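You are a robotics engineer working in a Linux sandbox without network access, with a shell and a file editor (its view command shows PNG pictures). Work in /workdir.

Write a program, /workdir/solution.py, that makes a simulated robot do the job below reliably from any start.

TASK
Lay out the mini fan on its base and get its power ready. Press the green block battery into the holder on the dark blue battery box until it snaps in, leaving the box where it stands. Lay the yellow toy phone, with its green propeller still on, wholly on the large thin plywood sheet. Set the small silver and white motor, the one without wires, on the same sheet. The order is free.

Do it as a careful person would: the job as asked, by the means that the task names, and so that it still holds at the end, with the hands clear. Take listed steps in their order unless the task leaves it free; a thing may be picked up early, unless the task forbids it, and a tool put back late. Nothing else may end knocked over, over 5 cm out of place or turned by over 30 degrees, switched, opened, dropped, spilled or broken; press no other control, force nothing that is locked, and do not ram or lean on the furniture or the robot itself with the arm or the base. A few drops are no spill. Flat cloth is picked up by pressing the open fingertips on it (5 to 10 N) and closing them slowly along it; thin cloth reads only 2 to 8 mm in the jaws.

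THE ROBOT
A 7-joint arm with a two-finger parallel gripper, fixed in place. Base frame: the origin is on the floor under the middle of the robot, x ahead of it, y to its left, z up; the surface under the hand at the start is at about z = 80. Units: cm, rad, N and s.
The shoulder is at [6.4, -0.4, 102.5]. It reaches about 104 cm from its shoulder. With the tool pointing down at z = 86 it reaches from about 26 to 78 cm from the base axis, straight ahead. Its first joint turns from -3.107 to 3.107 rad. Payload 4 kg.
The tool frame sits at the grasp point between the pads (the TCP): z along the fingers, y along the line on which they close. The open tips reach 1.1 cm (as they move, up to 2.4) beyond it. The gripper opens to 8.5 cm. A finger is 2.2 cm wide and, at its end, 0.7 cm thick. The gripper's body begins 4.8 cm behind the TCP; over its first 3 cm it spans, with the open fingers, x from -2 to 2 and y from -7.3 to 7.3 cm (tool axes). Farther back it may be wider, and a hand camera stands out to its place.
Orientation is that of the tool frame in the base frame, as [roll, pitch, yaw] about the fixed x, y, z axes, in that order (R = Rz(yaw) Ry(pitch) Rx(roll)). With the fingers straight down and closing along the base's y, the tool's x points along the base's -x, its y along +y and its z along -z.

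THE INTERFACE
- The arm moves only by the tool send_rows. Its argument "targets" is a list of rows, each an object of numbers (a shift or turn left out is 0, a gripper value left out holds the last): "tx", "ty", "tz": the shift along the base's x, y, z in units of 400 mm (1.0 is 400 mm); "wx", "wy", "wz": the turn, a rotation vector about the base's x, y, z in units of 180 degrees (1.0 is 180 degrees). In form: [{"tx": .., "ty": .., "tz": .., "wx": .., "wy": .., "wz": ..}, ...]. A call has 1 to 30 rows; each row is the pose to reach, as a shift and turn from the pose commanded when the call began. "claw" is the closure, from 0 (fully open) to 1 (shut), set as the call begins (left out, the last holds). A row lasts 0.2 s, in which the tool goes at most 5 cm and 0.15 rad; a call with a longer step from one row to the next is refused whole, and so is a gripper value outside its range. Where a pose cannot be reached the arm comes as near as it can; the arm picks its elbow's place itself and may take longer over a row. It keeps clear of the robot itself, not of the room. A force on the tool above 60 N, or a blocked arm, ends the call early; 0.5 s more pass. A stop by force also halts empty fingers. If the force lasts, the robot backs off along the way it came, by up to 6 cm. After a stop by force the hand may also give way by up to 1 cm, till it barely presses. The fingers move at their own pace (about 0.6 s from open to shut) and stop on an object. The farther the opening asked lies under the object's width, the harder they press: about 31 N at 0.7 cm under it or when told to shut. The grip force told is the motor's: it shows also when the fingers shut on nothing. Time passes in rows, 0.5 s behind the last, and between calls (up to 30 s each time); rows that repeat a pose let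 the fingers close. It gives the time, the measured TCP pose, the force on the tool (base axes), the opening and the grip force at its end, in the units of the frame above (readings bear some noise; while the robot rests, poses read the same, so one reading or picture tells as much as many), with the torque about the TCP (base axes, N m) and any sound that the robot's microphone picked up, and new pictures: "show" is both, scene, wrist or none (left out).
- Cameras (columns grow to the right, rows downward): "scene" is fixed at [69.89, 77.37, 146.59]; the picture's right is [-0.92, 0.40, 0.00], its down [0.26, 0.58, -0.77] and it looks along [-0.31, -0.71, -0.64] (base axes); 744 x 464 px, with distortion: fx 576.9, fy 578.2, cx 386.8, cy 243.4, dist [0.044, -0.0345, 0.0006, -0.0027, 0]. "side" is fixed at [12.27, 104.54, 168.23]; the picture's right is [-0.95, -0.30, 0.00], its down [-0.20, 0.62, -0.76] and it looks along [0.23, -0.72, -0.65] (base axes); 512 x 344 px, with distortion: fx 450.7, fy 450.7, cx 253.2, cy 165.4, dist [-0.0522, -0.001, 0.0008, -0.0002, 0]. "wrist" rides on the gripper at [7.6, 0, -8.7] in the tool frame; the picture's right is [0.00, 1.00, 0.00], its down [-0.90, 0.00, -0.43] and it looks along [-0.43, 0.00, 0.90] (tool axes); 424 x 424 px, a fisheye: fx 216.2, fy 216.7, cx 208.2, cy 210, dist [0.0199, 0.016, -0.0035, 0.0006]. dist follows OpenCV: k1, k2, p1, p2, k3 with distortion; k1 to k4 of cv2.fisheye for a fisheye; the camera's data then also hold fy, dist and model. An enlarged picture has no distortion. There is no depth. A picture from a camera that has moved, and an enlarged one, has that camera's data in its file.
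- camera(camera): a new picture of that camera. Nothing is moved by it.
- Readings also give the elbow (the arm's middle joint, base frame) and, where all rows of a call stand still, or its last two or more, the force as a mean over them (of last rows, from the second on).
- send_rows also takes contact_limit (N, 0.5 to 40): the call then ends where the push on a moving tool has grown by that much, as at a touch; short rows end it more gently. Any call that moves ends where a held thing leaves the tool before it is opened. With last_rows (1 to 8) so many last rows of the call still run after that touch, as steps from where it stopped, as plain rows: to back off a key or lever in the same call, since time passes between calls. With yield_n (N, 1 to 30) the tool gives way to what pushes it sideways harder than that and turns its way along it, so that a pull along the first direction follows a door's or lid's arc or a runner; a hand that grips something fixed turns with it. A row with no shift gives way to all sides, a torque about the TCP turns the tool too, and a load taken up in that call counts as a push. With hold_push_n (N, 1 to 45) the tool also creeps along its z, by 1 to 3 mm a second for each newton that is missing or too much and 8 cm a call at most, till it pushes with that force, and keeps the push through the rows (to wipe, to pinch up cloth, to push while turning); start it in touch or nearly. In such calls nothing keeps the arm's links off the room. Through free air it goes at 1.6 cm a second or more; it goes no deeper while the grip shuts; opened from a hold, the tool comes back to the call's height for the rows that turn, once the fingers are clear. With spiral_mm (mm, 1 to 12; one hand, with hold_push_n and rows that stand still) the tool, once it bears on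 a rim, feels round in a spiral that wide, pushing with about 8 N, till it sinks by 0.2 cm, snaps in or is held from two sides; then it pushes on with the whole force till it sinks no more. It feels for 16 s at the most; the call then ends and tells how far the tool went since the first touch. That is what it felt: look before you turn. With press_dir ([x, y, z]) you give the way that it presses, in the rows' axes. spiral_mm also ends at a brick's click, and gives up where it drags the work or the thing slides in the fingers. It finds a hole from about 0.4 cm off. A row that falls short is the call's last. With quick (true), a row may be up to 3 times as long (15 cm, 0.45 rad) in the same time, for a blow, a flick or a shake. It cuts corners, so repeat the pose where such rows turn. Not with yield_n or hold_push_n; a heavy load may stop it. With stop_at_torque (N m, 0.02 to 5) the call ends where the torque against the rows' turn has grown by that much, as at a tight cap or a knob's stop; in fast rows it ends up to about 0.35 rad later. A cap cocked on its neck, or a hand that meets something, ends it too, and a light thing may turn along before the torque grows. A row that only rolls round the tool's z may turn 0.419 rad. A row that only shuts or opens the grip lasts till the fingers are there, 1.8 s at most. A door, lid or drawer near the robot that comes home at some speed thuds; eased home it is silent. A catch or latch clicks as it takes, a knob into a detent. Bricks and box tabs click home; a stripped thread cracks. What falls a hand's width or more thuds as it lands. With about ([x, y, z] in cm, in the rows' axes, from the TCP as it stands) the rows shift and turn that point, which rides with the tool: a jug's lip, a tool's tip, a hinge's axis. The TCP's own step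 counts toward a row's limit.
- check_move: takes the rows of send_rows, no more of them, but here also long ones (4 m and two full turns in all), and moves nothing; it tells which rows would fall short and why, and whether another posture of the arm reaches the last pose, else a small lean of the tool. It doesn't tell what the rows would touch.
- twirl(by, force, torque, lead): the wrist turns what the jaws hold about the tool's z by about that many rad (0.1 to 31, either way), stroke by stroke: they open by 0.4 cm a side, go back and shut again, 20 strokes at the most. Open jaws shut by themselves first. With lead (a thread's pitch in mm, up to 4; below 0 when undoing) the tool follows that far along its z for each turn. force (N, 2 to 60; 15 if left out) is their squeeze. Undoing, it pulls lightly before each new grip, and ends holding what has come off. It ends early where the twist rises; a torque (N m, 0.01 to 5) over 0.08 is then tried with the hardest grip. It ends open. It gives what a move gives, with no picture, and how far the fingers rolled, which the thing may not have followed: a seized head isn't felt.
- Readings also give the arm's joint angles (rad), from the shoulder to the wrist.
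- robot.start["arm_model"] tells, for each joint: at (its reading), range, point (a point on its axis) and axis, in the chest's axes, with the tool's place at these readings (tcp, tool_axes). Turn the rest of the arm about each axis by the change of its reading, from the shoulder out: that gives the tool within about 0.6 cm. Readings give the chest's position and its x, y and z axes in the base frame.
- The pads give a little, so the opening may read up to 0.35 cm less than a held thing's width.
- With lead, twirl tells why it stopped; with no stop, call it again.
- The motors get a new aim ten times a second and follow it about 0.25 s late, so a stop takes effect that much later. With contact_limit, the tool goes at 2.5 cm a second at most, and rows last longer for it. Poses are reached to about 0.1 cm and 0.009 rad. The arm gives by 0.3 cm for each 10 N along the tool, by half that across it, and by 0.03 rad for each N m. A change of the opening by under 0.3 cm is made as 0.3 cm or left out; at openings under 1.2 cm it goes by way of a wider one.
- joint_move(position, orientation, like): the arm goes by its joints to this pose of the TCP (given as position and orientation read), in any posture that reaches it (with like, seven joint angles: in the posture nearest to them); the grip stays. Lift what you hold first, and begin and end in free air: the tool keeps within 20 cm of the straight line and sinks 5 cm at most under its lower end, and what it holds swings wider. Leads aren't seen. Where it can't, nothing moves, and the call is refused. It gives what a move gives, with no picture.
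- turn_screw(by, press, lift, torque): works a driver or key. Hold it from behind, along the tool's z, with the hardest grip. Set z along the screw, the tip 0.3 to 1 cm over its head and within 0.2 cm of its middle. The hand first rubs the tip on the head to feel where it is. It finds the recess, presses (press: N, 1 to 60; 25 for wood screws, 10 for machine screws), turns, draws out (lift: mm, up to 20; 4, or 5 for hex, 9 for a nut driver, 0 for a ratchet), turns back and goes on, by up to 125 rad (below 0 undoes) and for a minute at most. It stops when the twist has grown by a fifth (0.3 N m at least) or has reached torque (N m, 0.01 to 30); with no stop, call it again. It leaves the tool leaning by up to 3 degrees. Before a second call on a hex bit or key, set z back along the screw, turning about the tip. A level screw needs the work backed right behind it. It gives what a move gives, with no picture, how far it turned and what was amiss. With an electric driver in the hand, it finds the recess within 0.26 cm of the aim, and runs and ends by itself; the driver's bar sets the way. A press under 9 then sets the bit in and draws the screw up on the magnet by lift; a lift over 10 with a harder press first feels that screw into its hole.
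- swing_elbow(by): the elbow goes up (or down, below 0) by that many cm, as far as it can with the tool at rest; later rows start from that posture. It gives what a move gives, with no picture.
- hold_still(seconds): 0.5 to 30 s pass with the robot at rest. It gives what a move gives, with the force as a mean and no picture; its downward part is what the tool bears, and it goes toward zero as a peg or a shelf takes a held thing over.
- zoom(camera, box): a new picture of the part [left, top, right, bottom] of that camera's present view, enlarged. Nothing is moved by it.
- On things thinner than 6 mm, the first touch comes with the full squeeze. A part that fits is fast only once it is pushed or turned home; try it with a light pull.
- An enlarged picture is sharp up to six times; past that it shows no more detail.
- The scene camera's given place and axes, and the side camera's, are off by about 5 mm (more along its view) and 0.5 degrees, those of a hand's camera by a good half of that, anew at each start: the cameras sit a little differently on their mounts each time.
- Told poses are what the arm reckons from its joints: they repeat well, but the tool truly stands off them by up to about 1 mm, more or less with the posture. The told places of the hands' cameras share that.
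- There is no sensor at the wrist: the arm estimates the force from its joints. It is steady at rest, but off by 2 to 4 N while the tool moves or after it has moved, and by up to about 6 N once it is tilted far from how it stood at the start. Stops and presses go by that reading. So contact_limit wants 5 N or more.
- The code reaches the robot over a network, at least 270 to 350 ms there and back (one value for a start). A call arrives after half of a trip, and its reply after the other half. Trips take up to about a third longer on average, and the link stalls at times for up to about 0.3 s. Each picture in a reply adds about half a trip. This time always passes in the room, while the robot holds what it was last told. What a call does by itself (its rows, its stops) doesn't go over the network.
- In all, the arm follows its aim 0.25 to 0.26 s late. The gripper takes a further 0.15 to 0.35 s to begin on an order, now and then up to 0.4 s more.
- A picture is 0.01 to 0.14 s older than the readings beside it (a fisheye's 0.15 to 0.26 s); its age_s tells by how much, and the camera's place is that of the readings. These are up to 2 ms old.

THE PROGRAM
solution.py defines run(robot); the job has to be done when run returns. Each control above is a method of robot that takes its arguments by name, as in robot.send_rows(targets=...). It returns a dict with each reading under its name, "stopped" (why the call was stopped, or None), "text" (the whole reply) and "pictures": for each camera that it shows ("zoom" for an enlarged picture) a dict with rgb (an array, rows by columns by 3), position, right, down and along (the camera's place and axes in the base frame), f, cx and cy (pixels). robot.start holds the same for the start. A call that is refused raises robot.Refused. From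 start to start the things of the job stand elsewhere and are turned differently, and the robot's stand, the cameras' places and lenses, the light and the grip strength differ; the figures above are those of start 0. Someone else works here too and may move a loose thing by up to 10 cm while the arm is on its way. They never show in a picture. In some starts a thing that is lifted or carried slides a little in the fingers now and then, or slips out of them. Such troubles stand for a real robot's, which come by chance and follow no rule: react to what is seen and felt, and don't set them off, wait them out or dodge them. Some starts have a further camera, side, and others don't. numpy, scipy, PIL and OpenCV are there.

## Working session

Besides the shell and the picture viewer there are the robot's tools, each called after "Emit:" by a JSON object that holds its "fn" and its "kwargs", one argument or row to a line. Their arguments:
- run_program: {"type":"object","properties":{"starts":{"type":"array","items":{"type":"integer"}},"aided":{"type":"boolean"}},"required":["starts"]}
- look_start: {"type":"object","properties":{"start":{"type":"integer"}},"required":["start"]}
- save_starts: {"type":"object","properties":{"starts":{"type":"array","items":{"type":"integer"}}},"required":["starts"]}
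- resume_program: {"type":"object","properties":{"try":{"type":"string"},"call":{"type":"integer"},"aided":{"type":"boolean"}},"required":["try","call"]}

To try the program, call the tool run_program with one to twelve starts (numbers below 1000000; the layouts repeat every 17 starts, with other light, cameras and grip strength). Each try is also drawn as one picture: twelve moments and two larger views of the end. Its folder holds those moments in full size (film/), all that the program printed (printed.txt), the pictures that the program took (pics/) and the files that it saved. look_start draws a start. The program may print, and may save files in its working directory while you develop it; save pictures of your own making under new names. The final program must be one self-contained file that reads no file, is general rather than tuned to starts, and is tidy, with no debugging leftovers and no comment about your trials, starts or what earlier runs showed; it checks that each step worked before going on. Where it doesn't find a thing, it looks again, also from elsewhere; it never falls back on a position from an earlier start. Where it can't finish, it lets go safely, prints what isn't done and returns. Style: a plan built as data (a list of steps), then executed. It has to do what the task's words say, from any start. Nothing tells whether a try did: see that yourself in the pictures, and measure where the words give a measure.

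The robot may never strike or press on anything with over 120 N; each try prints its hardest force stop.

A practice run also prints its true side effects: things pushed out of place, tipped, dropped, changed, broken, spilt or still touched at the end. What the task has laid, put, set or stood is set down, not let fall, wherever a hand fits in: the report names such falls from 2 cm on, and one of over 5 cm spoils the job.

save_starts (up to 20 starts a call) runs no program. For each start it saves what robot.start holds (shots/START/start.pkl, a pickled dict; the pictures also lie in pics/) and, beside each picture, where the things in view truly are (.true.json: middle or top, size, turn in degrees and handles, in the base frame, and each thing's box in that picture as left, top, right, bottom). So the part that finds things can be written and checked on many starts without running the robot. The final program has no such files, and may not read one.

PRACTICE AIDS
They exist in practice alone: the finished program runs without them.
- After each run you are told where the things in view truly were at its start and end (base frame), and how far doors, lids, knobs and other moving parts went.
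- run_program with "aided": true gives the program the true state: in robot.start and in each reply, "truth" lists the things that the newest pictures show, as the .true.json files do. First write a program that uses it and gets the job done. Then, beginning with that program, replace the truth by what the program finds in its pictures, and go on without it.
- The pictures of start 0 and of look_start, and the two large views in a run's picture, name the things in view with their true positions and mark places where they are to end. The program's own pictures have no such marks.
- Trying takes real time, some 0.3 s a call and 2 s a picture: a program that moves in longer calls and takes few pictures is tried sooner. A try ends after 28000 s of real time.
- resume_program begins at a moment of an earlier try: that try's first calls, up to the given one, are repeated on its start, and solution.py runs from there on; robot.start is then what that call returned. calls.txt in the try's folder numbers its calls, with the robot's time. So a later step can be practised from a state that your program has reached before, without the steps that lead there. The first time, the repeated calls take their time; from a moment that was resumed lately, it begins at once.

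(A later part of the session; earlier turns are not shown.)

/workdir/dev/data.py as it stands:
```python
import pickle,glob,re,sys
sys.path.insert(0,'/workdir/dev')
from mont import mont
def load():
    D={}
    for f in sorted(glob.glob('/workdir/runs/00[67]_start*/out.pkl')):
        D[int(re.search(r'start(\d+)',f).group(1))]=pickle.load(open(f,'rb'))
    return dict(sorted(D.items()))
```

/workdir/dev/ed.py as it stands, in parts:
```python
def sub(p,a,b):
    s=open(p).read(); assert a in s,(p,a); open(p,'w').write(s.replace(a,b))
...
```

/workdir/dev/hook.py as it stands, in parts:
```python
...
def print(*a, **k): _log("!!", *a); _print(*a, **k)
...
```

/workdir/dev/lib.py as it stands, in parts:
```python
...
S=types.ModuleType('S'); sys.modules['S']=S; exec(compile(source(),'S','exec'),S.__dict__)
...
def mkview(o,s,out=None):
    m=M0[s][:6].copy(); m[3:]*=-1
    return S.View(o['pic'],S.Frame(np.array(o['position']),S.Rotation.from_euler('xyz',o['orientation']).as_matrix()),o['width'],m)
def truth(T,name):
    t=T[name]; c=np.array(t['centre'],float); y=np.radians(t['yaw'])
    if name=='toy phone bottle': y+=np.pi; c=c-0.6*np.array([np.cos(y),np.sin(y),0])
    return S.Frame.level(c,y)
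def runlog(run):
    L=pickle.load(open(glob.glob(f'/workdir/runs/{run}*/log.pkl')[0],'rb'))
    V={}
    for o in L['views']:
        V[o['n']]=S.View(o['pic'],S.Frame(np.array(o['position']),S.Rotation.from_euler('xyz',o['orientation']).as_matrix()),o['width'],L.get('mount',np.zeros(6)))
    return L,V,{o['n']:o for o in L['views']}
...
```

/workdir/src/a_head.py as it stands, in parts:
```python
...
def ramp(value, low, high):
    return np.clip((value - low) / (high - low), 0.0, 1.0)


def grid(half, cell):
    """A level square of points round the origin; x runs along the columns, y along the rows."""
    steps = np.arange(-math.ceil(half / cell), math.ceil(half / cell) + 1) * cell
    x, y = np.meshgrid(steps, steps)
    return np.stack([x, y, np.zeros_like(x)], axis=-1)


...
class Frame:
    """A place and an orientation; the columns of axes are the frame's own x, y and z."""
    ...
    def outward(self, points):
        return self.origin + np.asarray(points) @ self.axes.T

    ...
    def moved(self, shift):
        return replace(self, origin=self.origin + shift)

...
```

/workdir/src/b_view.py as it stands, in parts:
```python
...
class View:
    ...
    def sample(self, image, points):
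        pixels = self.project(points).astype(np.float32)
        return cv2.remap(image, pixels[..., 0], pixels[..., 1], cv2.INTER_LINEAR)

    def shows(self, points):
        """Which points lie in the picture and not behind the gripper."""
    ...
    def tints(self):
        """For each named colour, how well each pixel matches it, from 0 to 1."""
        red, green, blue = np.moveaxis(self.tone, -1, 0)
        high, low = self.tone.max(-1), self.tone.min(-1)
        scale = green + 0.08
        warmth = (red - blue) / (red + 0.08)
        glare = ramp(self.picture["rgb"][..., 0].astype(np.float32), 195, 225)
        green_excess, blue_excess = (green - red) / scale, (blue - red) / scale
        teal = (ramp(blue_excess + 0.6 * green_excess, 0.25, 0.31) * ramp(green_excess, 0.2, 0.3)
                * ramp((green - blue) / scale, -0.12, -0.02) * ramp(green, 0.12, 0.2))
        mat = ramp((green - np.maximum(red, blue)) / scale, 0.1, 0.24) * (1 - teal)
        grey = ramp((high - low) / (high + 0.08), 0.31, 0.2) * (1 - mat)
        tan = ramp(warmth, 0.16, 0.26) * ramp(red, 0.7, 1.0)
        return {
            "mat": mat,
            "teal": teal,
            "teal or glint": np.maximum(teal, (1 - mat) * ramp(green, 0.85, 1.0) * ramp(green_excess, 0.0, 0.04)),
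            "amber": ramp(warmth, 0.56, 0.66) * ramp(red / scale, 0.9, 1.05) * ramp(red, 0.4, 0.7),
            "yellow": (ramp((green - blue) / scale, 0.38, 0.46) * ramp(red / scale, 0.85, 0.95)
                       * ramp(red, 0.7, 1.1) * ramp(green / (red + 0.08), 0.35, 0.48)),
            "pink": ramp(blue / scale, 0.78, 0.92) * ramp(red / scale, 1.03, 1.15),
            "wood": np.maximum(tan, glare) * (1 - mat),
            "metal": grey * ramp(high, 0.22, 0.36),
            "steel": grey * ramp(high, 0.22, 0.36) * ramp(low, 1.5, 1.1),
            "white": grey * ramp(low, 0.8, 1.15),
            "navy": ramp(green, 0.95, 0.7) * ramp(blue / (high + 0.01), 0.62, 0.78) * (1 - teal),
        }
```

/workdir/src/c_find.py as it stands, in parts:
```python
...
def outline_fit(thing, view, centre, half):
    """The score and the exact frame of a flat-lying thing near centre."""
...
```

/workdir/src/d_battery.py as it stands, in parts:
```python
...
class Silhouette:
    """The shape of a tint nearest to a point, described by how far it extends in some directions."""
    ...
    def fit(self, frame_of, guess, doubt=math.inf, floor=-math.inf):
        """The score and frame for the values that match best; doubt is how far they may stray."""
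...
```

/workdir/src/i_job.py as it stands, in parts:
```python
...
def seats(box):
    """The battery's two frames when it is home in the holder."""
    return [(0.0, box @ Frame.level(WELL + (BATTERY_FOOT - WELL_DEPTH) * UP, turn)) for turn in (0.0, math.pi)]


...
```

```bash
cd /workdir && cat src/i_job.py dev/hook.py dev/lib.py dev/ed.py dev/t4.py
```

```text
# --------------------------------------------------------------------------- the job

WELL = np.array([0.0, 1.15, 0.0])  # the holder's mouth in the frame of the box's top
WELL_DEPTH = 1.23  # how far the battery's foot is under the top when it has snapped in
SNAP_TRAVEL = 0.5


def seats(box):
    """The battery's two frames when it is home in the holder."""
    return [(0.0, box @ Frame.level(WELL + (BATTERY_FOOT - WELL_DEPTH) * UP, turn)) for turn in (0.0, math.pi)]


def past_the_well(tool):
    """From the tool's pose with the battery home: one from which the camera sees the box's print."""
    return tool.moved(about_z(tool.yaw) @ [3.5, 0.0, WELL_DEPTH + 1.6])


def over(tool):
    return tool.moved(3.0 * UP)


class Job:
    def __init__(self, robot):
        self.arm = Arm(robot)
        self.camera = Camera(self.arm)
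        self.bench = Bench(self.arm, self.camera)
        self.hand = Hand(self.arm, self.bench)
        self.snapped = False

    # ---- the battery

    def battery_in_holder(self):
        (_, seat), _ = seats(self.bench.find(BOX))
        shape = Silhouette(self.bench.last_view, seat.origin)
        score, battery = shape.fit(seat.moved, np.zeros(3), 0.3, floor=seat.origin[2])
        if score > BATTERY.sure and np.all(np.abs(battery.origin - seat.origin) < [0.6, 0.6, 1.3]):
            self.bench.places[BATTERY] = battery
            return True
        self.snapped = False
        return False

    def battery_grasps(self, battery):
        if not is_upright(battery):
            raise Setback("the battery has fallen over")
        foot = battery.origin[2] - BATTERY_FOOT
        grasps = [Grasp.at(np.r_[battery.origin[:2], foot + 3.7], foot + 2.35, battery.yaw + quarter * math.pi / 2,
                           lean, BATTERY.size[(quarter + 1) % 2], 0.0 if quarter % 2 else 0.4)
                  for quarter in range(4) for lean in (*LEANS, -0.52, 0.52, 0.65)]
        return self.with_clutter(grasps, "teal", 2.0)

    def with_clutter(self, grasps, tint, weight):
        view = self.bench.last_view
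        return [replace(grasp, cost=grasp.cost + weight * grasp.clutter(view, tint, self.arm.table))
                for grasp in grasps]

    def insert_battery(self):
        arm, bench, hand = self.arm, self.bench, self.hand
        bench.find(BATTERY)
        hand.pick(BATTERY, self.battery_grasps, seats(bench.places[BOX]), past_the_well)
        self.check_hold(doubt=(0.5, 0.3, 0.01))
        home = self.aim_battery()
        self.push_home(home.origin[2], (7.0, 16.0, 28.0))
        hand.check_load()
        if not self.snapped and arm.pose.origin[2] > home.origin[2] + SNAP_TRAVEL + 0.3:
            raise Setback("the battery did not find the holder")
        hand.release(gap=0.4)

    def check_hold(self, doubt):
        """Looks how the battery sits in the fingers."""
        load = self.hand.load
        view = self.camera.close_view(self.arm.pose.outward(load.hold.origin) - 1.5 * UP, 3.0)
        score, hold = held_battery_fit(view, load.hold, doubt)
        if score < BATTERY.sure:
            raise Setback("the battery sits askew in the fingers")
        self.hand.load = replace(load, hold=hold)

    def home_pose(self):
        hand = self.hand
        return best([hand.choose_goal(hand.load.hold, seats(self.bench.places[BOX]), past_the_well)],
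                    "the holder is out of reach")

    def aim_battery(self):
        """Brings the battery right over the holder; gives the tool's pose with the battery home."""
        arm, bench, hand = self.arm, self.bench, self.hand
        for _ in range(3):
            before = bench.places[BOX]
            hand.carry(past_the_well(self.home_pose()))
            box = bench.sight(BOX, before.origin, 2.0)
            if not box:
                raise Setback("the battery box is no longer where it was")
            if box.distance(before) < 0.7:
                break
        arm.go(self.home_pose().moved((WELL_DEPTH + 1.6) * UP))
        hand.check_load()
        self.check_hold(doubt=(0.1, 0.1, 0.3))
        home = self.home_pose()
        arm.go(home.moved((WELL_DEPTH + 0.5) * UP))
        return home

    def push_home(self, home_height, forces):
        """Pushes down with each of the forces in turn, until the snap is heard."""
        self.arm.sounds = ""
        for force in forces:
            self.arm.feel_down(home_height - 0.3 - GIVE * force, 0.15, force)
            self.snapped = "snap" in self.arm.sounds
            if self.snapped:
                break

    def press_battery(self):
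        raise Setback("not written")

    # ---- the phone and the motor

    def lies_on_sheet(self, thing):
        bench = self.bench
        sheet = bench.find(SHEET)
        variant, needed = (MOTOR_ON_SHEET, MOTOR.sure) if thing is MOTOR else (thing, thing.sure)
        score, frame = outline_fit(variant, bench.last_view, sheet.origin + thing.level * UP, 10.0)
        if score < 0.7 * needed or margin_on(sheet, thing, frame) < 0.0:
            return False
        frame = bench.inspect(thing, frame.origin)
        return bool(frame) and margin_on(sheet, thing, frame) > 0.4

    def spots_on_sheet(self, thing):
        """The (cost, frame) of places on the sheet, well inside it and apart from the other thing."""
        places = self.bench.places
        sheet, other = places[SHEET], MOTOR if thing is PHONE else PHONE
        if thing is PHONE:
            middle = Frame.level([-sum(PHONE.span[:2]) / 2, 0.0, 0.0])
            choices = [(0.3 * abs(abs(y) - 2.8) + abs(x) / 4 + abs(skew), Frame.level([x, y, 0], turn + skew) @ middle)
                       for x in (-1, 0, 1) for y in (-3.6, -2.8, -1.5, 0, 1.5, 2.8, 3.6)
                       for turn in (0, math.pi) for skew in (-0.3, 0, 0.3)]
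        else:
            choices = [(0.0, Frame.level([x, y, 0], yaw)) for x in (-5, -2.5, 0, 2.5, 5) for y in (-4.6, -3.8, 3.8, 4.6)
                       for yaw in np.linspace(0, math.tau, 12, endpoint=False)]
        spots = []
        for cost, local in choices:
            frame = (sheet @ local).moved(thing.level * UP)
            margin, apart = margin_on(sheet, thing, frame), 9.0
            if other in places and self.bench.on_sheet(places[other].origin):
                phone, motor = (frame, places[other]) if thing is PHONE else (places[other], frame)
                apart = distance_to(PHONE, phone, motor.origin)
            if margin > 1.0 and apart > 2.8:
                spots.append((cost + max(2.2 - margin, 0) ** 2 + max(4.2 - apart, 0) ** 2, frame))
        return spots

    def lying_grasps(self, thing, frame):
        shifts, tint = ((1.0, 2.2, -0.2), "yellow") if thing is PHONE else ((0.1,), "metal")
        grasps = [Grasp.at(frame.outward([shift, 0.0, 0.0]), frame.origin[2] - thing.level + 0.3,
                           frame.yaw + turn, lean, thing.size[1], 0.3 * abs(shift - shifts[0]))
                  for shift in shifts for turn in (0.0, math.pi) for lean in LEANS]
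        return self.with_clutter(grasps, tint, 6.0)

    def lay_on_sheet(self, thing):
        bench, hand = self.bench, self.hand
        bench.find(thing)
        hand.pick(thing, partial(self.lying_grasps, thing), self.spots_on_sheet(thing), over)
        for _ in range(3):
            before = bench.places[SHEET]
            goal = best([hand.choose_goal(hand.load.hold, self.spots_on_sheet(thing), over)],
                        "no free place on the sheet is within reach")
            hand.carry(over(goal))
            score, sheet = outline_fit(SHEET, self.camera.wide_view(), before.origin, 12.0)
            if score < 0.5 * SHEET.sure:
                break
            if sheet.distance(before) < 0.8 and abs(math.sin(sheet.yaw - before.yaw)) < 0.08:
                hand.set_down(goal)
                return
            bench.places[SHEET] = sheet
        raise Setback("the sheet is no longer where it was")


# --------------------------------------------------------------------------- the plan

@dataclass(frozen=True)
class Step:
    name: str
    is_done: Callable
    do: Callable


PLAN = [
    Step("survey the bench and calibrate the camera",
         lambda job: job.bench.calibrated, lambda job: job.bench.survey()),
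    Step("put the battery into the holder", Job.battery_in_holder, Job.insert_battery),
    Step("press the battery until it snaps in", lambda job: job.snapped, Job.press_battery),
    Step("lay the phone on the sheet",
         lambda job: job.lies_on_sheet(PHONE), lambda job: job.lay_on_sheet(PHONE)),
    Step("set the motor on the sheet",
         lambda job: job.lies_on_sheet(MOTOR), lambda job: job.lay_on_sheet(MOTOR)),
]
ATTEMPTS = 5


def carry_out(step, job):
    """Does the step until its check holds, or the attempts are used up; tells whether it holds."""
    for attempt in range(ATTEMPTS + 1):
        try:
            if step.is_done(job):
                return True
            if attempt < ATTEMPTS:
                step.do(job)
        except Setback as setback:
            print(f"Setback in '{step.name}': {setback}")
            with suppress(Setback):
                job.hand.recover()
    return False


def run(robot):
    job = Job(robot)
    for _ in range(2):  # the second pass makes sure that the later steps have undone nothing
        undone = [step for step in PLAN if not carry_out(step, job)]
    with suppress(Setback):
        job.arm.travel(Frame.tool(*OVERVIEWS[0][1]))
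    for step in undone:
        print(f"Not done: {step.name}")


# ---- development hook
import pickle, time, traceback
LOG = dict(views=[], truth={}, t0=time.time())
NAMES = {"plywood sheet": "plywood sheet", "toy phone": "toy phone bottle", "spare motor": "spare motor",
         "battery box": "battery box", "block battery": "green"}
def _note(r):
    for t in r.get("truth") or []:
        n = t["name"]
        if n == "rechargeable block battery":
            others = LOG.setdefault("others", [])
            if "green" not in LOG["truth"] or LOG.get("t", 0) < 14:
                if t.get("tilt"): others.append(t["centre"]); continue
            if any(np.linalg.norm(np.subtract(t["centre"], o)) < 0.5 for o in others): continue
            n = "green"
        LOG["truth"][n] = t
_F = open("log.txt", "w"); _print = print
def _log(*a): _print(f"[{LOG.get('n',0):3d} {LOG.get('t',0):3.0f}]", *a, file=_F, flush=True)
def print(*a, **k): _log("!!", *a); _print(*a, **k)
def _r(v, k=2): return np.round(np.asarray(v, float), k).tolist()
_call = Arm.call
def call(self, control, **kw):
    if "n" not in LOG: _note(self.robot.start)
    LOG["n"] = LOG.get("n", 0) + 1
    r = _call(self, control, **kw); _note(r); LOG["t"] = self.reading.get("time_s", 0)
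    if VERBOSE or r.get("stopped") or r.get("heard"):
        if control == "send_rows" and (VERBOSE or "contact_limit" not in kw or r.get("heard")):
            _log("   rows", len(kw["targets"]), _r(r["position"]), "F", _r(r["wrist_force"], 0), "w", r["gripper_width"], r.get("heard") or "", (r.get("stopped") or "")[:110])
    for name, pic in (r.get("pictures") or {}).items():
        LOG["views"].append(dict(n=LOG["n"], pic=pic, position=self.reading["position"], orientation=self.reading["orientation"], width=self.opening, truth=dict(LOG["truth"])))
    return r
Arm.call = call
def _err(thing, frame):
    t = LOG["truth"].get(NAMES[thing.name])
    if not t: return ""
    return f"err {_r(frame.origin[:2] - t['centre'][:2])} yaw {math.degrees(wrap(2*(frame.yaw - math.radians(t['yaw'])))/2):.1f} tilt {t['tilt']}"
def _wrap(name, tell):
    f = globals()[name]
    def g(*a, **k):
        out = f(*a, **k); tell(out, *a)
        if LOG["views"]: LOG["views"][-1].setdefault("fits", []).append((name, getattr(a[0], "name", ""), out[0], out[1].origin, out[1].axes))
        return out
    globals()[name] = g
_wrap("outline_fit", lambda o, th, *a: _log("fit", th.name, round(o[0], 2), _r(o[1].origin, 1), round(o[1].yaw, 2), _err(th, o[1])))
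_wrap("loose_battery_fit", lambda o, *a: _log("fit battery", round(o[0], 2), _r(o[1].origin, 1), "upright" if is_upright(o[1]) else "LYING", _err(BATTERY, o[1])))
_wrap("held_battery_fit", lambda o, v, h, d: _log("held", round(o[0], 2), _r(o[1].origin - h.origin), _err(BATTERY, v.tool @ o[1]), 'dz', round((v.tool @ o[1]).origin[2] - 0.18 - LOG['truth'].get('green', {'centre': [0,0,0]})['centre'][2], 2)))
def _method(cls, name, tell):
    f = getattr(cls, name)
    def g(self, *a, **k):
        out = f(self, *a, **k); tell(self, out, *a); return out
    setattr(cls, name, g)
_method(Bench, "survey", lambda s, o: (LOG.update(mount=s.camera.mount, table=s.arm.table), _log("calib", _r(s.camera.mount, 3), round(s.arm.table, 2), "back", s.arm.bench_back)))
_method(Hand, "pick", lambda s, o, th, *a: _log("PICKED", th.name, _r(s.arm.pose.origin), "head", round(s.arm.pose.yaw, 2), "lean", round(s.arm.pose.lean, 2), "w", s.arm.opening, "F", s.arm.reading["gripper_force"]))
_method(Arm, "feel_down", lambda s, o, *a: _log("  felt", round(o, 2), "z", round(s.pose.origin[2], 2), "F", _r(s.reading["wrist_force"], 0), "stop" if s.reading["stopped"] else ""))
_method(Job, "push_home", lambda s, o, h, *a: _log("pushed", s.snapped, round(s.arm.pose.origin[2] - h, 2)))
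_run = run
def run(robot):
    try:
        _run(robot)
    except Exception:
        traceback.print_exc(file=__import__("sys").stdout)
    _log("end; real", round(time.time() - LOG["t0"]))
    if SAVE: pickle.dump(LOG, open("log.pkl", "wb"))
import sys,glob,pickle,types,time
sys.path.insert(0,'/workdir/dev')
import numpy as np, cv2
from data import load, mont
np.set_printoptions(precision=2,suppress=True,linewidth=200)
def source(): return ''.join(open(f).read() for f in sorted(glob.glob('/workdir/src/*.py')))
S=types.ModuleType('S'); sys.modules['S']=S; exec(compile(source(),'S','exec'),S.__dict__)
M0=pickle.load(open('/workdir/dev/mounts.pkl','rb'))
def mkview(o,s,out=None):
    m=M0[s][:6].copy(); m[3:]*=-1
    return S.View(o['pic'],S.Frame(np.array(o['position']),S.Rotation.from_euler('xyz',o['orientation']).as_matrix()),o['width'],m)
def truth(T,name):
    t=T[name]; c=np.array(t['centre'],float); y=np.radians(t['yaw'])
    if name=='toy phone bottle': y+=np.pi; c=c-0.6*np.array([np.cos(y),np.sin(y),0])
    return S.Frame.level(c,y)
def runlog(run):
    L=pickle.load(open(glob.glob(f'/workdir/runs/{run}*/log.pkl')[0],'rb'))
    V={}
    for o in L['views']:
        V[o['n']]=S.View(o['pic'],S.Frame(np.array(o['position']),S.Rotation.from_euler('xyz',o['orientation']).as_matrix()),o['width'],L.get('mount',np.zeros(6)))
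    return L,V,{o['n']:o for o in L['views']}
def edge(v,tint='teal'):
    im=np.ascontiguousarray(v.picture['rgb']).copy(); m=(v.tints[tint]>.5).astype(np.uint8)
    im[cv2.morphologyEx(m,cv2.MORPH_GRADIENT,np.ones((2,2),np.uint8))>0]=(255,0,0); return im
def showmask(v,z):
    im=np.ascontiguousarray(v.picture['rgb']).copy(); P=np.r_[v.tool.origin[:2],z]+S.grid(25,.1); sh=v.shows(P)
    e=cv2.morphologyEx(sh.astype(np.uint8),cv2.MORPH_GRADIENT,np.ones((2,2),np.uint8))>0
    for u,w in v.project(P[e]).round().astype(int):
        if 0<=u<im.shape[1] and 0<=w<im.shape[0]: cv2.circle(im,(int(u),int(w)),1,(255,0,255),-1)
    return im
def sub(p,a,b):
    s=open(p).read(); assert a in s,(p,a); open(p,'w').write(s.replace(a,b))
def between(p,a,b,new):
    s=open(p).read(); i=s.index(a); j=s.index(b,i) if b else len(s); open(p,'w').write(s[:i]+new+s[j:])
from lib import *
D=load()
N=[(S.SHEET,'plywood sheet','sheet',.6),(S.PHONE,'toy phone bottle','phone',1.05),(S.MOTOR,'spare motor','motor',.8),(S.BOX,'battery box','box',1.3),(S.BATTERY,'rechargeable block battery','battery',2.4)]
for s,(out,T) in D.items():
    t0=time.time(); line=f'{s:2d}'
    for th,n,tag,h in N:
        tr=truth(T,n); good=[];bad=[(-1,None)]
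        for o in out:
            if o['tag']!='survey': continue
            v=mkview(o,s,out); c=np.r_[o['position'][:2],80+h]
            f=S.sightings(th,v,c,40,3)
            good.append(max([sc for sc,fr in f if fr.distance(tr)<2.5],default=0))
            bad+=[(sc,fr.origin[:2].round()) for sc,fr in f if fr.distance(tr)>=2.5]
        b=max(bad,key=lambda x:x[0])
        line+=f' | {tag} {np.array(good)} x{b[0]:.2f}{b[1]}'
    print(line,round(time.time()-t0,1))
for s,(out,T) in D.items():
    line=f'{s:2d}'; t0=time.time()
    for th,n,tag,h in N[:3]+[(S.MOTOR,'wired motor','wired',.8)]:
        o=[o for o in out if o['tag']==tag][0]; tr=truth(T,n); v=mkview(o,s,out)
        sc,fr=S.outline_fit(th,v,np.r_[tr.origin[:2],80+h+M0[s][6]],3)
        line+=f' | {tag} {sc:.2f} {tr.inward(fr.origin)[:2]} {np.degrees(S.wrap(fr.yaw-tr.yaw)):.0f}'
    print(line,round(time.time()-t0,1))
```

```bash
cd /workdir && cat > dev/t20.py <<'EOF'
from lib import *
L,V,O=runlog('010_start6')
print([ (n,O[n].get('fits') and [(f[1],round(f[2],2)) for f in O[n]['fits']]) for n in V if n>55 and n<110])
ims=[]
for n in (70,):
    v=V[n]; rgb=v.picture['rgb']
    ims+=[rgb]+[np.dstack([(255*v.tints[t]).astype(np.uint8)]*3) for t in ('yellow','pink','teal','wood','mat')]
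im=np.vstack([np.hstack(ims[:3]),np.hstack(ims[3:6])]); print(im.shape)
cv2.imwrite('/tmp/a.png',cv2.resize(im,None,fx=1200/im.shape[1],fy=1200/im.shape[1],interpolation=cv2.INTER_AREA)[...,::-1])
EOF
cd dev && python t20.py
```

```text
[(61, [('plywood sheet', 0.5)]), (68, [('plywood sheet', 0.7), ('toy phone', 0.16)]), (70, [('toy phone', 0.19)]), (71, None), (74, None), (76, None), (78, None), (80, None), (82, None), (84, None), (86, None), (91, [('plywood sheet', 0.73), ('toy phone', 0.16)]), (93, [('toy phone', 0.17)]), (94, None), (97, None), (99, None), (101, None), (103, None), (105, None), (107, None), (109, None)]
(848, 1272, 3)
```

View /tmp/a.png

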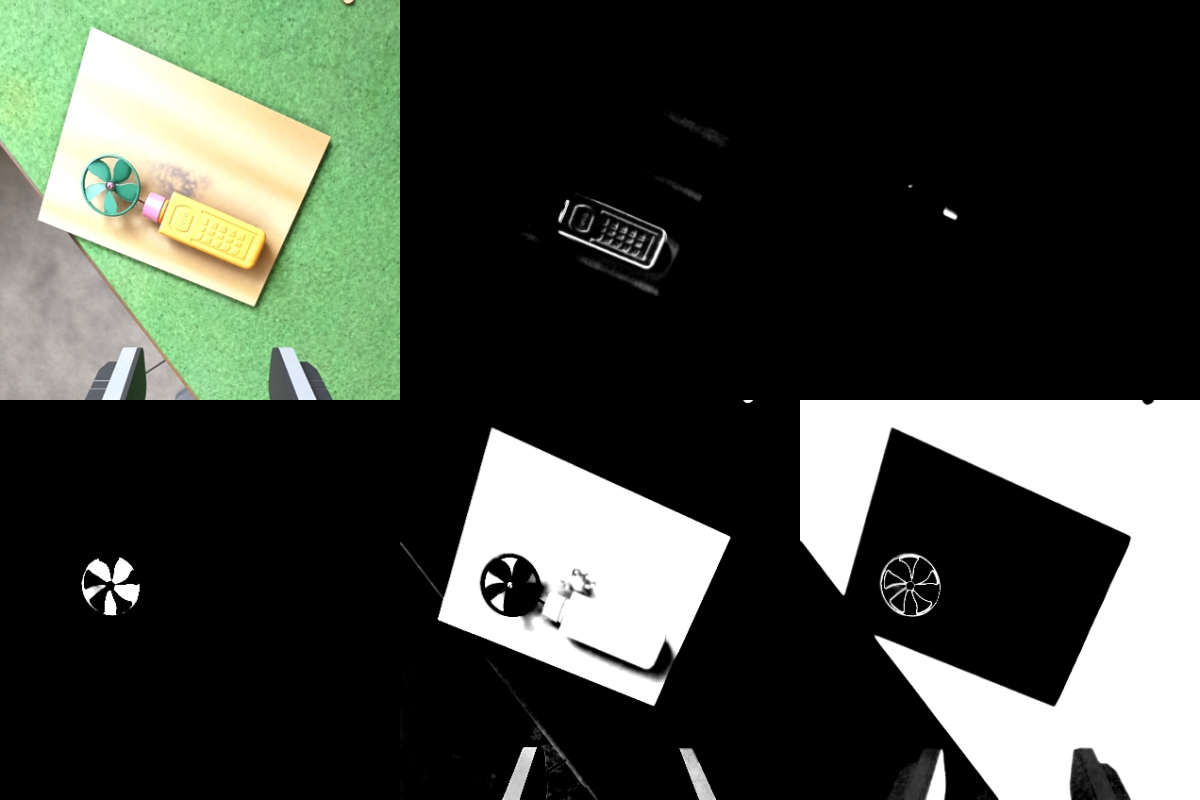

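```bash
cd /workdir && cat > dev/t21.py <<'EOF'
from lib import *
def stats(v,fr,sh=None):
    P=fr.outward(S.grid(1.2,.1)*[2.8,1,1]); 
    raw=np.median(v.sample(v.picture['rgb'],P).reshape(-1,3),0); t=np.median(v.sample(v.tone,P).reshape(-1,3),0)
    return raw,t
def y(t): return (t[...,1]-t[...,2])/(t[...,1]+.08)
D=load()
for s,(out,T) in D.items():
    o=[o for o in out if o['tag']=='phone'][0]; v=mkview(o,s); raw,t=stats(v,truth(T,'toy phone bottle').moved([0,0,1]))
    o=[o for o in out if o['tag']=='sheet'][0]; v=mkview(o,s); P=truth(T,'plywood sheet').outward(S.grid(6.5,.1)*[1.4,1,1]); ts=v.sample(v.tone,P).reshape(-1,3); rs=v.sample(v.picture['rgb'],P).reshape(-1,3)
    print(s,'phone',raw,t,round(float(y(t)),2),'| sheet',np.median(rs,0),np.median(ts,0),np.percentile(y(ts),[5,50,95]))
for run in ('010_start6','010_start0','010_start8','010_start10'):
    L,V,O=runlog(run)
    for n in V:
        for f in O[n].get('fits',[]):
            if f[1]=='toy phone':
                T=O[n]['truth']; c=np.array(T['toy phone bottle']['centre']); v=V[n]
                P=c+[0,0,1]+S.grid(1.0,.1); raw=np.median(v.sample(v.picture['rgb'],P).reshape(-1,3),0); t=np.median(v.sample(v.tone,P).reshape(-1,3),0)
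                print(run,n,round(f[2],2),c,raw,t,round(float(y(t)),2))
EOF
cd dev && python t21.py
```

```text
1 phone [231. 141.  47.] [2.12 1.38 0.49] 0.61 | sheet [193. 149. 102.] [1.58 1.33 0.96] [0.22 0.26 0.32]
2 phone [224. 133.  42.] [2.13 1.39 0.48] 0.62 | sheet [184. 139.  93.] [1.58 1.34 0.96] [0.2  0.26 0.34]
5 phone [250. 192.  83.] [1.58 1.32 0.48] 0.6 | sheet [222. 193. 151.] [1.38 1.31 0.87] [0.26 0.32 0.38]
6 phone [253. 203.  82.] [1.55 1.32 0.47] 0.61 | sheet [255. 254. 224.] [1.17 1.28 0.91] [0.18 0.26 0.35]
7 phone [253. 202.  82.] [1.44 1.35 0.51] 0.59 | sheet [254. 219. 171.] [1.27 1.3  0.91] [0.23 0.28 0.34]
8 phone [217. 145.  52.] [1.82 1.31 0.47] 0.61 | sheet [213. 179. 128.] [1.45 1.33 0.92] [0.24 0.29 0.35]
10 phone [215. 139.  52.] [2.14 1.34 0.48] 0.61 | sheet [173. 143. 107.] [1.64 1.35 0.95] [0.22 0.27 0.34]
12 phone [253. 187.  65.] [1.69 1.39 0.51] 0.6 | sheet [217. 176. 119.] [1.42 1.31 0.91] [0.23 0.28 0.35]
14 phone [202. 133.  47.] [2.07 1.34 0.48] 0.61 | sheet [168. 138.  98.] [1.64 1.35 0.98] [0.21 0.26 0.32]
15 phone [215. 155.  59.] [1.98 1.32 0.46] 0.61 | sheet [208. 185. 140.] [1.63 1.37 0.94] [0.25 0.29 0.35]
010_start6 48 0.0 [56.8 34.7 81. ] [0. 0. 0.] [0. 0. 0.] 0.0
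010_start6 50 0.89 [56.8 34.7 81. ] [246. 202.  82.] [1.47 1.31 0.45] 0.62
010_start6 52 0.85 [56.8 34.7 81. ] [245. 201.  78.] [1.36 1.23 0.4 ] 0.63
010_start6 54 0.68 [56.8 34.7 81. ] [249. 187.  72.] [1.33 1.11 0.36] 0.63
010_start6 68 0.16 [31.9 64.5 81.6] [244. 248. 174.] [1.02 1.18 0.64] 0.43
010_start6 70 0.19 [31.9 64.5 81.6] [254. 253. 146.] [1.14 1.25 0.58] 0.5
010_start6 91 0.16 [31.9 64.5 81.6] [251. 254. 184.] [1.   1.16 0.65] 0.41
010_start6 93 0.17 [31.9 64.5 81.6] [254. 254. 152.] [1.1  1.21 0.58] 0.49
010_start6 114 0.15 [31.9 64.5 81.6] [254. 254. 204.] [0.9  1.04 0.64] 0.36
010_start6 116 0.24 [31.9 64.5 81.6] [246. 238. 136.] [1.19 1.27 0.58] 0.51
010_start6 137 0.16 [31.9 64.5 81.6] [250. 254. 185.] [1.   1.16 0.65] 0.41
010_start6 139 0.2 [31.9 64.5 81.6] [255. 253. 148.] [1.15 1.26 0.59] 0.5
010_start6 160 0.16 [31.9 64.5 81.6] [255. 254. 189.] [0.99 1.13 0.65] 0.4
010_start6 206 0.16 [31.9 64.5 81.6] [251. 253. 172.] [1.03 1.18 0.62] 0.44
010_start6 208 0.25 [31.9 64.5 81.6] [254. 247. 132.] [1.21 1.29 0.56] 0.54
010_start6 229 0.16 [31.9 64.5 81.6] [240. 244. 174.] [1.01 1.17 0.64] 0.42
010_start6 231 0.24 [31.9 64.5 81.6] [244. 236. 134.] [1.2  1.28 0.59] 0.51
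010_start6 252 0.16 [31.9 64.5 81.6] [254. 254. 186.] [1.   1.14 0.64] 0.41
010_start6 254 0.24 [31.9 64.5 81.6] [241. 234. 133.] [1.2  1.28 0.59] 0.51
010_start6 275 0.16 [31.9 64.5 81.6] [235. 239. 171.] [1.01 1.17 0.64] 0.42
010_start6 277 0.25 [31.9 64.5 81.6] [247. 238. 134.] [1.21 1.28 0.58] 0.51
010_start6 298 0.16 [31.9 64.5 81.6] [236. 241. 173.] [1.   1.17 0.65] 0.42
010_start6 300 0.21 [31.9 64.5 81.6] [254. 251. 144.] [1.17 1.27 0.59] 0.51
010_start6 321 0.15 [31.9 64.5 81.6] [255. 254. 190.] [0.96 1.09 0.63] 0.39
010_start0 47 0.11 [56.8 29.7 81. ] [0. 0. 0.] [0. 0. 0.] 0.0
010_start0 49 0.97 [56.8 29.7 81. ] [241. 166.  57.] [1.66 1.32 0.45] 0.62
010_start0 51 0.97 [56.8 29.7 81. ] [251. 176.  71.] [1.69 1.35 0.54] 0.57
010_start0 53 0.82 [56.8 29.7 81. ] [232. 153.  75.] [1.61 1.2  0.59] 0.48
010_start0 66 0.89 [38.8 35.1 81.6] [253. 182.  64.] [1.47 1.23 0.42] 0.62
010_start0 68 0.89 [38.8 35.1 81.6] [239. 164.  54.] [1.59 1.26 0.41] 0.64
010_start0 95 0.9 [38.8 35.1 81.6] [240. 166.  56.] [1.54 1.22 0.4 ] 0.63
010_start0 97 0.88 [38.8 35.1 81.6] [227. 156.  50.] [1.59 1.25 0.4 ] 0.64
010_start8 46 0.0 [61.8 24.7 81. ] [0. 0. 0.] [0. 0. 0.] 0.0
010_start8 48 0.98 [61.8 24.7 81. ] [230. 153.  51.] [1.77 1.27 0.42] 0.63
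010_start8 50 0.94 [61.8 24.7 81. ] [235. 157.  52.] [1.72 1.24 0.4 ] 0.64
010_start8 52 0.7 [61.8 24.7 81. ] [228. 145.  47.] [1.56 1.07 0.34] 0.64
010_start8 74 0.0 [61.8 24.8 81. ] [0. 0. 0.] [0. 0. 0.] 0.0
010_start8 76 0.99 [61.8 24.8 81. ] [240. 160.  53.] [1.72 1.24 0.4 ] 0.64
010_start8 78 0.98 [61.8 24.8 81. ] [235. 157.  51.] [1.74 1.26 0.4 ] 0.64
010_start8 80 0.87 [61.8 24.8 81. ] [247. 163.  52.] [1.68 1.21 0.38] 0.64
010_start8 102 0.0 [61.8 24.9 81. ] [0. 0. 0.] [0. 0. 0.] 0.0
010_start8 104 0.99 [61.8 24.9 81. ] [233. 156.  51.] [1.74 1.25 0.41] 0.64
010_start8 106 0.98 [61.8 24.9 81. ] [249. 166.  55.] [1.72 1.25 0.4 ] 0.64
010_start8 108 0.87 [61.8 24.9 81. ] [211. 137.  44.] [1.72 1.22 0.38] 0.64
010_start8 129 0.0 [61.7 24.9 81. ] [0. 0. 0.] [0. 0. 0.] 0.0
010_start8 131 1.0 [61.7 24.9 81. ] [239. 160.  53.] [1.72 1.25 0.41] 0.63
010_start8 133 0.98 [61.7 24.9 81. ] [238. 160.  53.] [1.74 1.27 0.41] 0.63
010_start8 135 0.87 [61.7 24.9 81. ] [221. 146.  47.] [1.73 1.23 0.39] 0.64
010_start8 157 0.0 [61.8 25.  81. ] [0. 0. 0.] [0. 0. 0.] 0.0
010_start8 159 0.99 [61.8 25.  81. ] [219. 146.  48.] [1.74 1.24 0.4 ] 0.63
010_start8 161 0.99 [61.8 25.  81. ] [212. 142.  46.] [1.76 1.26 0.4 ] 0.64
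010_start8 163 0.86 [61.8 25.  81. ] [222. 145.  46.] [1.73 1.22 0.39] 0.64
010_start8 176 0.89 [37.8 41.7 81.6] [245. 180.  63.] [1.54 1.25 0.41] 0.63
010_start8 178 0.89 [37.8 41.7 81.6] [241. 177.  61.] [1.52 1.23 0.4 ] 0.63
010_start8 205 0.89 [37.8 41.7 81.6] [241. 178.  61.] [1.55 1.26 0.41] 0.63
010_start8 207 0.87 [37.8 41.7 81.6] [252. 189.  66.] [1.46 1.22 0.39] 0.64
010_start10 43 0.0 [61.8 24.7 81. ] [0. 0. 0.] [0. 0. 0.] 0.0
010_start10 45 0.98 [61.8 24.7 81. ] [211. 135.  47.] [2.1  1.31 0.43] 0.64
010_start10 47 0.96 [61.8 24.7 81. ] [218. 140.  48.] [2.07 1.31 0.43] 0.64
010_start10 49 0.86 [61.8 24.7 81. ] [195. 123.  42.] [2.01 1.25 0.4 ] 0.64
010_start10 62 0.78 [49.7 49.4 81.6] [210. 139.  48.] [1.95 1.3  0.41] 0.64
010_start10 64 0.82 [49.7 49.4 81.6] [226. 151.  53.] [2.02 1.35 0.44] 0.64
010_start10 111 0.78 [49.7 49.4 81.6] [230. 153.  53.] [1.9  1.29 0.41] 0.64
010_start10 113 0.83 [49.7 49.4 81.6] [243. 162.  58.] [1.96 1.33 0.44] 0.63
```

```bash
cd /workdir && python - <<'EOF'
import sys; sys.path.insert(0,'dev')
from ed import *
p='src/b_view.py'
sub(p,'''        glare = ramp(self.picture["rgb"][..., 0].astype(np.float32), 195, 225)
''','''        glare, washed_out, _ = np.moveaxis(ramp(self.picture["rgb"].astype(np.float32), 195, 230), -1, 0)
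''')
sub(p,'''0.1, 0.24) * (1 - teal)''','''0.1, 0.24) * (1 - teal) * (1 - glare)''')
sub(p,'''            "yellow": (ramp((green - blue) / scale, 0.38, 0.46) * ramp(red / scale, 0.85, 0.95)
                       * ramp(red, 0.7, 1.1) * ramp(green / (red + 0.08), 0.35, 0.48)),
''','''            "yellow": (ramp((green - blue) / scale + 0.04 * washed_out, 0.38, 0.46)
                       * np.maximum(ramp(red / scale, 0.85, 0.95) * ramp(red, 0.7, 1.1), glare)
                       * ramp(green / (red + 0.08), 0.35, 0.48)),
''')
EOF
cat > dev/t22.py <<'EOF'
from lib import *
for run in ('010_start6','010_start0','010_start8','010_start10'):
    L,V,O=runlog(run); line=run
    for n in V:
        for f in O[n].get('fits',[]):
            if f[1]=='toy phone' and n>60 and n<260:
                T=O[n]['truth']; c=np.array(T['toy phone bottle']['centre']); v=V[n]
                sc,fr=S.outline_fit(S.PHONE,v,c,3)
                line+=f' {n}:{f[2]:.2f}>{sc:.2f}({np.linalg.norm(fr.origin-c):.1f})'
    print(line)
EOF
cd dev && python t22.py && python t4.py
```

```text
010_start6 68:0.16>0.68(0.7) 70:0.19>0.78(0.6) 91:0.16>0.62(0.8) 93:0.17>0.75(0.7) 114:0.15>0.34(1.2) 116:0.24>0.79(0.6) 137:0.16>0.61(0.8) 139:0.20>0.77(0.7) 160:0.16>0.56(0.8) 206:0.16>0.70(0.8) 208:0.25>0.79(0.6) 229:0.16>0.66(0.8) 231:0.24>0.79(0.7) 252:0.16>0.58(0.9) 254:0.24>0.79(0.6)
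010_start0 66:0.89>0.91(0.9) 68:0.89>0.91(0.8) 95:0.90>0.91(0.8) 97:0.88>0.91(0.8)
010_start8 74:0.00>0.00(2.8) 76:0.99>1.00(0.5) 78:0.98>0.98(0.1) 80:0.87>0.96(0.1) 102:0.00>0.00(2.5) 104:0.99>1.01(0.4) 106:0.98>0.99(0.1) 108:0.87>0.97(0.1) 129:0.00>0.00(4.5) 131:1.00>1.00(0.4) 133:0.98>0.99(0.1) 135:0.87>0.96(0.0) 157:0.00>0.00(4.5) 159:0.99>1.01(0.4) 161:0.99>0.99(0.1) 163:0.86>0.96(0.1) 176:0.89>0.90(0.5) 178:0.89>0.90(0.4) 205:0.89>0.91(0.5) 207:0.87>0.91(0.4)
010_start10 62:0.78>0.84(0.6) 64:0.82>0.87(0.6) 111:0.78>0.82(0.7) 113:0.83>0.87(0.6)
 1 | sheet [0.   0.78 0.83] x0.32[69. 65.] | phone [0.   0.93 0.9 ] x0.28[54. 13.] | motor [0.84 0.82 0.  ] x0.74[53.  8.] | box [1.01 0.97 0.  ] x0.93[87. 49.] | battery [1. 1. 0.] x0.79[52. 21.] 6.0
 2 | sheet [0.   0.76 0.82] x0.32[ 56. -29.] | phone [0.31 0.92 0.85] x0.28[55. 13.] | motor [0.87 0.8  0.85] x0.74[58.  8.] | box [0.99 0.98 0.  ] x0.89[91. 49.] | battery [1. 1. 0.] x0.78[56. 21.] 5.9
 5 | sheet [0.   0.72 0.74] x0.29[ 52. -23.] | phone [0.   0.94 0.91] x0.29[54. 18.] | motor [0.69 0.61 0.61] x0.61[52. 13.] | box [0.75 1.01 0.  ] x0.94[87. 55.] | battery [1. 1. 0.] x0.85[52. 25.] 6.1
 6 | sheet [0.   0.   0.85] x0.48[35. 65.] | phone [0.   0.94 0.89] x0.29[59. 18.] | motor [0.67 0.64 0.56] x0.62[58. 13.] | box [0.94 0.95 0.  ] x0.79[92. 54.] | battery [1. 1. 0.] x0.84[56. 26.] 6.0
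 7 | sheet [0.   0.79 0.83] x0.34[74. 65.] | phone [0.   0.93 0.88] x0.28[62. 19.] | motor [0.75 0.6  0.71] x0.72[58. 13.] | box [0.81 1.   0.  ] x0.88[92. 54.] | battery [1. 1. 0.] x0.84[57. 25.] 5.8
 8 | sheet [0.   0.8  0.82] x0.40[78. 57.] | phone [0.84 0.92 0.6 ] x0.29[62.  8.] | motor [0.82 0.75 0.71] x0.60[77. 63.] | box [0.96 0.95 0.  ] x0.61[92.  1.] | battery [0.98 0.96 0.  ] x0.82[62. 14.] 5.9
10 | sheet [0.   0.66 0.87] x0.39[78. 57.] | phone [0.79 0.91 0.52] x0.29[80. 60.] | motor [0.85 0.83 0.69] x0.65[63.  3.] | box [0.94 0.85 0.  ] x0.62[25. 15.] | battery [1. 1. 0.] x0.75[62. 15.] 6.1
12 | sheet [0.   0.79 0.8 ] x0.45[74. 62.] | phone [0.34 0.93 0.9 ] x0.29[53. 14.] | motor [0.75 0.7  0.75] x0.68[58.  8.] | box [1.   0.95 0.  ] x0.96[92. 49.] | battery [1. 1. 0.] x0.82[56. 21.] 5.9
14 | sheet [0.   0.78 0.8 ] x0.39[74. 59.] | phone [0.78 0.92 0.71] x0.30[75. 60.] | motor [0.89 0.86 0.6 ] x0.74[59. 59.] | box [0.99 0.98 0.  ] x0.92[92. 44.] | battery [1. 1. 0.] x0.75[57. 15.] 5.7
15 | sheet [0.69 0.71 0.  ] x0.49[33. 24.] | phone [0.38 0.91 0.83] x0.29[67. 14.] | motor [0.88 0.77 0.79] x0.75[ 85. -14.] | box [0.99 0.98 0.  ] x0.62[26. -6.] | battery [1. 1. 0.] x0.81[61. 19.] 5.4
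 1 | sheet 0.96 [-0.06 -0.  ] 179 | phone 0.97 [-0.24  0.03] 5 | motor 0.91 [-0.13  0.02] 1 | wired 0.36 [ 1.75 -0.11] -1 1.3
 2 | sheet 0.96 [-0.07 -0.08] -1 | phone 0.97 [-0.17  0.07] 5 | motor 0.92 [-0.07 -0.  ] 0 | wired 0.36 [ 1.72 -0.13] 1 1.3
 5 | sheet 0.87 [-0.03 -0.02] -180 | phone 0.98 [-0.29 -0.05] 5 | motor 0.79 [-0.19 -0.1 ] 1 | wired 0.29 [ 1.82 -0.1 ] 179 1.3
 6 | sheet 0.91 [0.02 0.02] -180 | phone 0.98 [-0.2 -0. ] 5 | motor 0.79 [-0.14 -0.06] 0 | wired 0.31 [ 1.74 -0.07] 2 1.3
 7 | sheet 0.92 [-0.11  0.06] 0 | phone 0.98 [-0.15  0.02] 5 | motor 0.82 [-0.05 -0.05] 1 | wired 0.35 [0.09 0.06] 170 1.3
 8 | sheet 0.89 [0.06 0.03] -180 | phone 0.97 [-0.23  0.01] 5 | motor 0.88 [-0.06 -0.02] 0 | wired 0.36 [ 1.67 -0.04] -0 1.3
10 | sheet 0.96 [ 0.02 -0.09] 0 | phone 0.97 [-0.18  0.03] 5 | motor 0.93 [-0.01 -0.02] 0 | wired 0.33 [ 1.65 -0.02] -1 1.2
12 | sheet 0.97 [-0.03  0.02] -180 | phone 0.97 [-0.26  0.04] 5 | motor 0.90 [-0.05 -0.06] 0 | wired 0.34 [ 1.71 -0.09] 1 1.2
14 | sheet 0.88 [-0.07  0.04] -180 | phone 0.97 [-0.33 -0.02] 6 | motor 0.94 [-0.17 -0.07] 0 | wired 0.36 [ 1.82 -0.07] -0 1.2
15 | sheet 0.83 [-0.02  0.04] -180 | phone 0.98 [-0.25  0.01] 5 | motor 0.88 [-0.07 -0.1 ] -0 | wired 0.30 [ 1.82 -0.12] 1 1.2
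```

```bash
cd /workdir && cat > dev/t23.py <<'EOF'
from lib import *
D=load()
for s,(out,T) in D.items():
    vs=[mkview(o,s) for o in out if o['tag']=='survey']
    P=S.grid(50.0,.5)+[75,0,80]
    b=np.any([v.shows(P)&(v.sample(v.tints['mat'],P)>.5) for v in vs],0)
    off=np.array(T['wired motor']['centre'][:2])-[57.5,7.7]
    print(s,'back',P[0,b.sum(0)>20,0].max(),'expected',round(98.5+off[0],1),'box',T['battery box']['centre'],'sheet',T['plywood sheet']['centre'])
for run in ('010_start6','010_start0','010_start8','010_start10'):
    L,V,O=runlog(run)
    vs=list(V.values())[:3]
    b=np.any([v.shows(P)&(v.sample(v.tints['mat'],P)>.5) for v in vs],0)
    line=f'{run} back {P[0,b.sum(0)>20,0].max()}'
    last=None
    for n in V:
        for f in O[n].get('fits',[]):
            if f[1]=='plywood sheet':
                if V[n].picture.get('model')=='fisheye' and last:
                    Q=last.outward(S.grid(6.5,.5)*[9/6.5,1,1]); sh=V[n].shows(Q)
                    line+=f' {n}: mat {np.mean(V[n].sample(V[n].tints["mat"],Q)[sh]):.3f} shown {sh.mean():.2f};'
                else: last=S.Frame(f[3],f[4])
    print(line)
    for n in V:
        for f in O[n].get('fits',[]):
            if f[1]=='battery box' and O[n]['width']>8 and n<220:
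                (_,seat),_=S.seats(S.Frame(f[3],f[4])); sc,b=S.Silhouette(V[n],seat.origin).fit(seat.moved,np.zeros(3),.3,floor=seat.origin[2])
                print('   in holder',n,round(f[2],2),round(sc,2),b.origin-seat.origin)
print(sorted((n,t['centre'],t.get('size')) for n,t in T.items()))
EOF
cd dev && python t23.py; grep -h "snap" ../runs/010*/log.txt | head -5
```

```text
1 back 93.0 expected 93.5 box [69.6, 1.3, 81.3] sheet [31.1, 52.1, 80.3]
2 back 98.0 expected 98.5 box [64.4, 1.7, 81.3] sheet [42.7, 45.6, 80.3]
5 back 93.5 expected 93.5 box [69.8, 6.8, 81.3] sheet [26.2, 52.3, 80.3]
6 back 98.5 expected 98.5 box [51.0, 3.4, 81.3] sheet [32.4, 68.9, 80.3]
7 back 99.0 expected 98.5 box [70.6, 8.1, 81.3] sheet [33.7, 62.5, 80.3]
8 back 103.0 expected 103.5 box [55.2, 2.8, 81.3] sheet [35.7, 38.1, 80.3]
10 back 103.0 expected 103.5 box [84.7, -8.0, 81.3] sheet [45.5, 50.5, 80.3]
12 back 98.5 expected 98.5 box [65.5, -0.2, 81.3] sheet [41.3, 35.5, 80.3]
14 back 98.0 expected 98.5 box [66.1, 0.1, 81.3] sheet [32.2, 30.2, 80.3]
15 back 103.0 expected 103.5 box [70.9, 0.5, 81.3] sheet [35.0, 21.1, 80.3]
010_start6 back 98.5 61: mat 0.000 shown 0.69; 194: mat 0.027 shown 0.74;
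   in holder 21 0.59 0.0 [0. 0. 0.]
010_start0 back 98.0 60: mat 0.011 shown 0.82; 83: mat 0.014 shown 0.90;
   in holder 21 0.57 0.0 [0. 0. 0.]
010_start8 back 103.0 59: mat 0.017 shown 0.65; 61: mat 0.014 shown 0.55; 63: mat 0.016 shown 0.64; 87: mat 0.007 shown 0.65; 89: mat 0.003 shown 0.54; 91: mat 0.010 shown 0.63; 115: mat 0.007 shown 0.64; 117: mat 0.003 shown 0.54; 119: mat 0.005 shown 0.63; 142: mat 0.007 shown 0.64; 144: mat 0.004 shown 0.55; 146: mat 0.009 shown 0.63; 170: mat 0.007 shown 0.65; 193: mat 0.011 shown 0.91;
   in holder 21 0.61 0.79 [-6.81 -0.52  0.25]
010_start10 back 103.0 56: mat 0.004 shown 0.64; 79: mat 0.000 shown 0.43;
[('art brush', [88.5, 36.0, 80.5], [22.5, 0.9, 1.0]), ('battery box', [70.9, 0.5, 81.3], [6.6, 5.7, 2.6]), ('battery box switch', [72.2, 0.8, 83.0], None), ('black push-in terminal', [74.2, 0.4, 80.9], None), ('blue motor lead', [63.3, 4.4, 80.9], None), ('blue motor lead end', [64.2, 1.3, 80.1], [0.2, 0.2, 1.6]), ('bottle top', [92.2, 29.3, 113.5], [3.0, 3.0, 1.2]), ('lolly stick', [55.3, 72.5, 80.1], [11.4, 1.0, 0.2]), ('notched wooden stick', [69.8, 29.9, 80.9], [2.0, 8.4, 1.8]), ('pinwheel pin', [61.9, 21.6, 81.6], None), ('plywood sheet', [35.0, 21.1, 80.3], [20.0, 15.0, 0.6]), ('push-on toy wheel', [92.2, 18.6, 105.5], [3.0, 2.9, 0.7]), ('rechargeable block battery', [49.0, 8.0, 82.4], [2.6, 1.7, 4.8]), ('red push-in terminal', [73.7, 2.2, 80.9], None), ('ringed propeller', [61.9, 21.6, 81.6], [4.6, 4.5, 0.6]), ('sanding block', [61.0, -33.0, 81.5], [11.0, 6.2, 3.0]), ('sawn pine block', [65.0, -8.5, 81.0], [9.0, 4.5, 2.0]), ('spare motor', [47.0, 20.8, 80.8], [1.6, 2.0, 2.9]), ('stalked bottle cap', [62.1, 23.6, 81.0], [2.0, 2.0, 4.6]), ('toy phone bottle', [61.8, 29.7, 81.0], [2.1, 3.4, 9.6]), ('white motor lead', [61.4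, 4.7, 80.9], None), ('white motor lead end', [60.2, 2.1, 80.1], [0.2, 0.2, 1.6]), ('white spare motor shaft', [47.0, 18.9, 80.7], None), ('wired motor', [62.5, 7.7, 80.8], [1.6, 2.0, 2.9]), ('wired motor shaft', [62.5, 9.5, 80.7], None), ('wood offcut', [58.0, -14.0, 80.5], [2.6, 1.1, 1.0])]
[ 40  73]    rows 9 [65.67, 5.83, 86.13] F [-1.0, 0.0, 9.0] w 2.6 snap 
[ 31  68] !! Setback in 'press the battery until it snaps in': not written
[ 33  71] !! Setback in 'press the battery until it snaps in': not written
[ 35  74] !! Setback in 'press the battery until it snaps in': not written
[ 37  77] !! Setback in 'press the battery until it snaps in': not written
```

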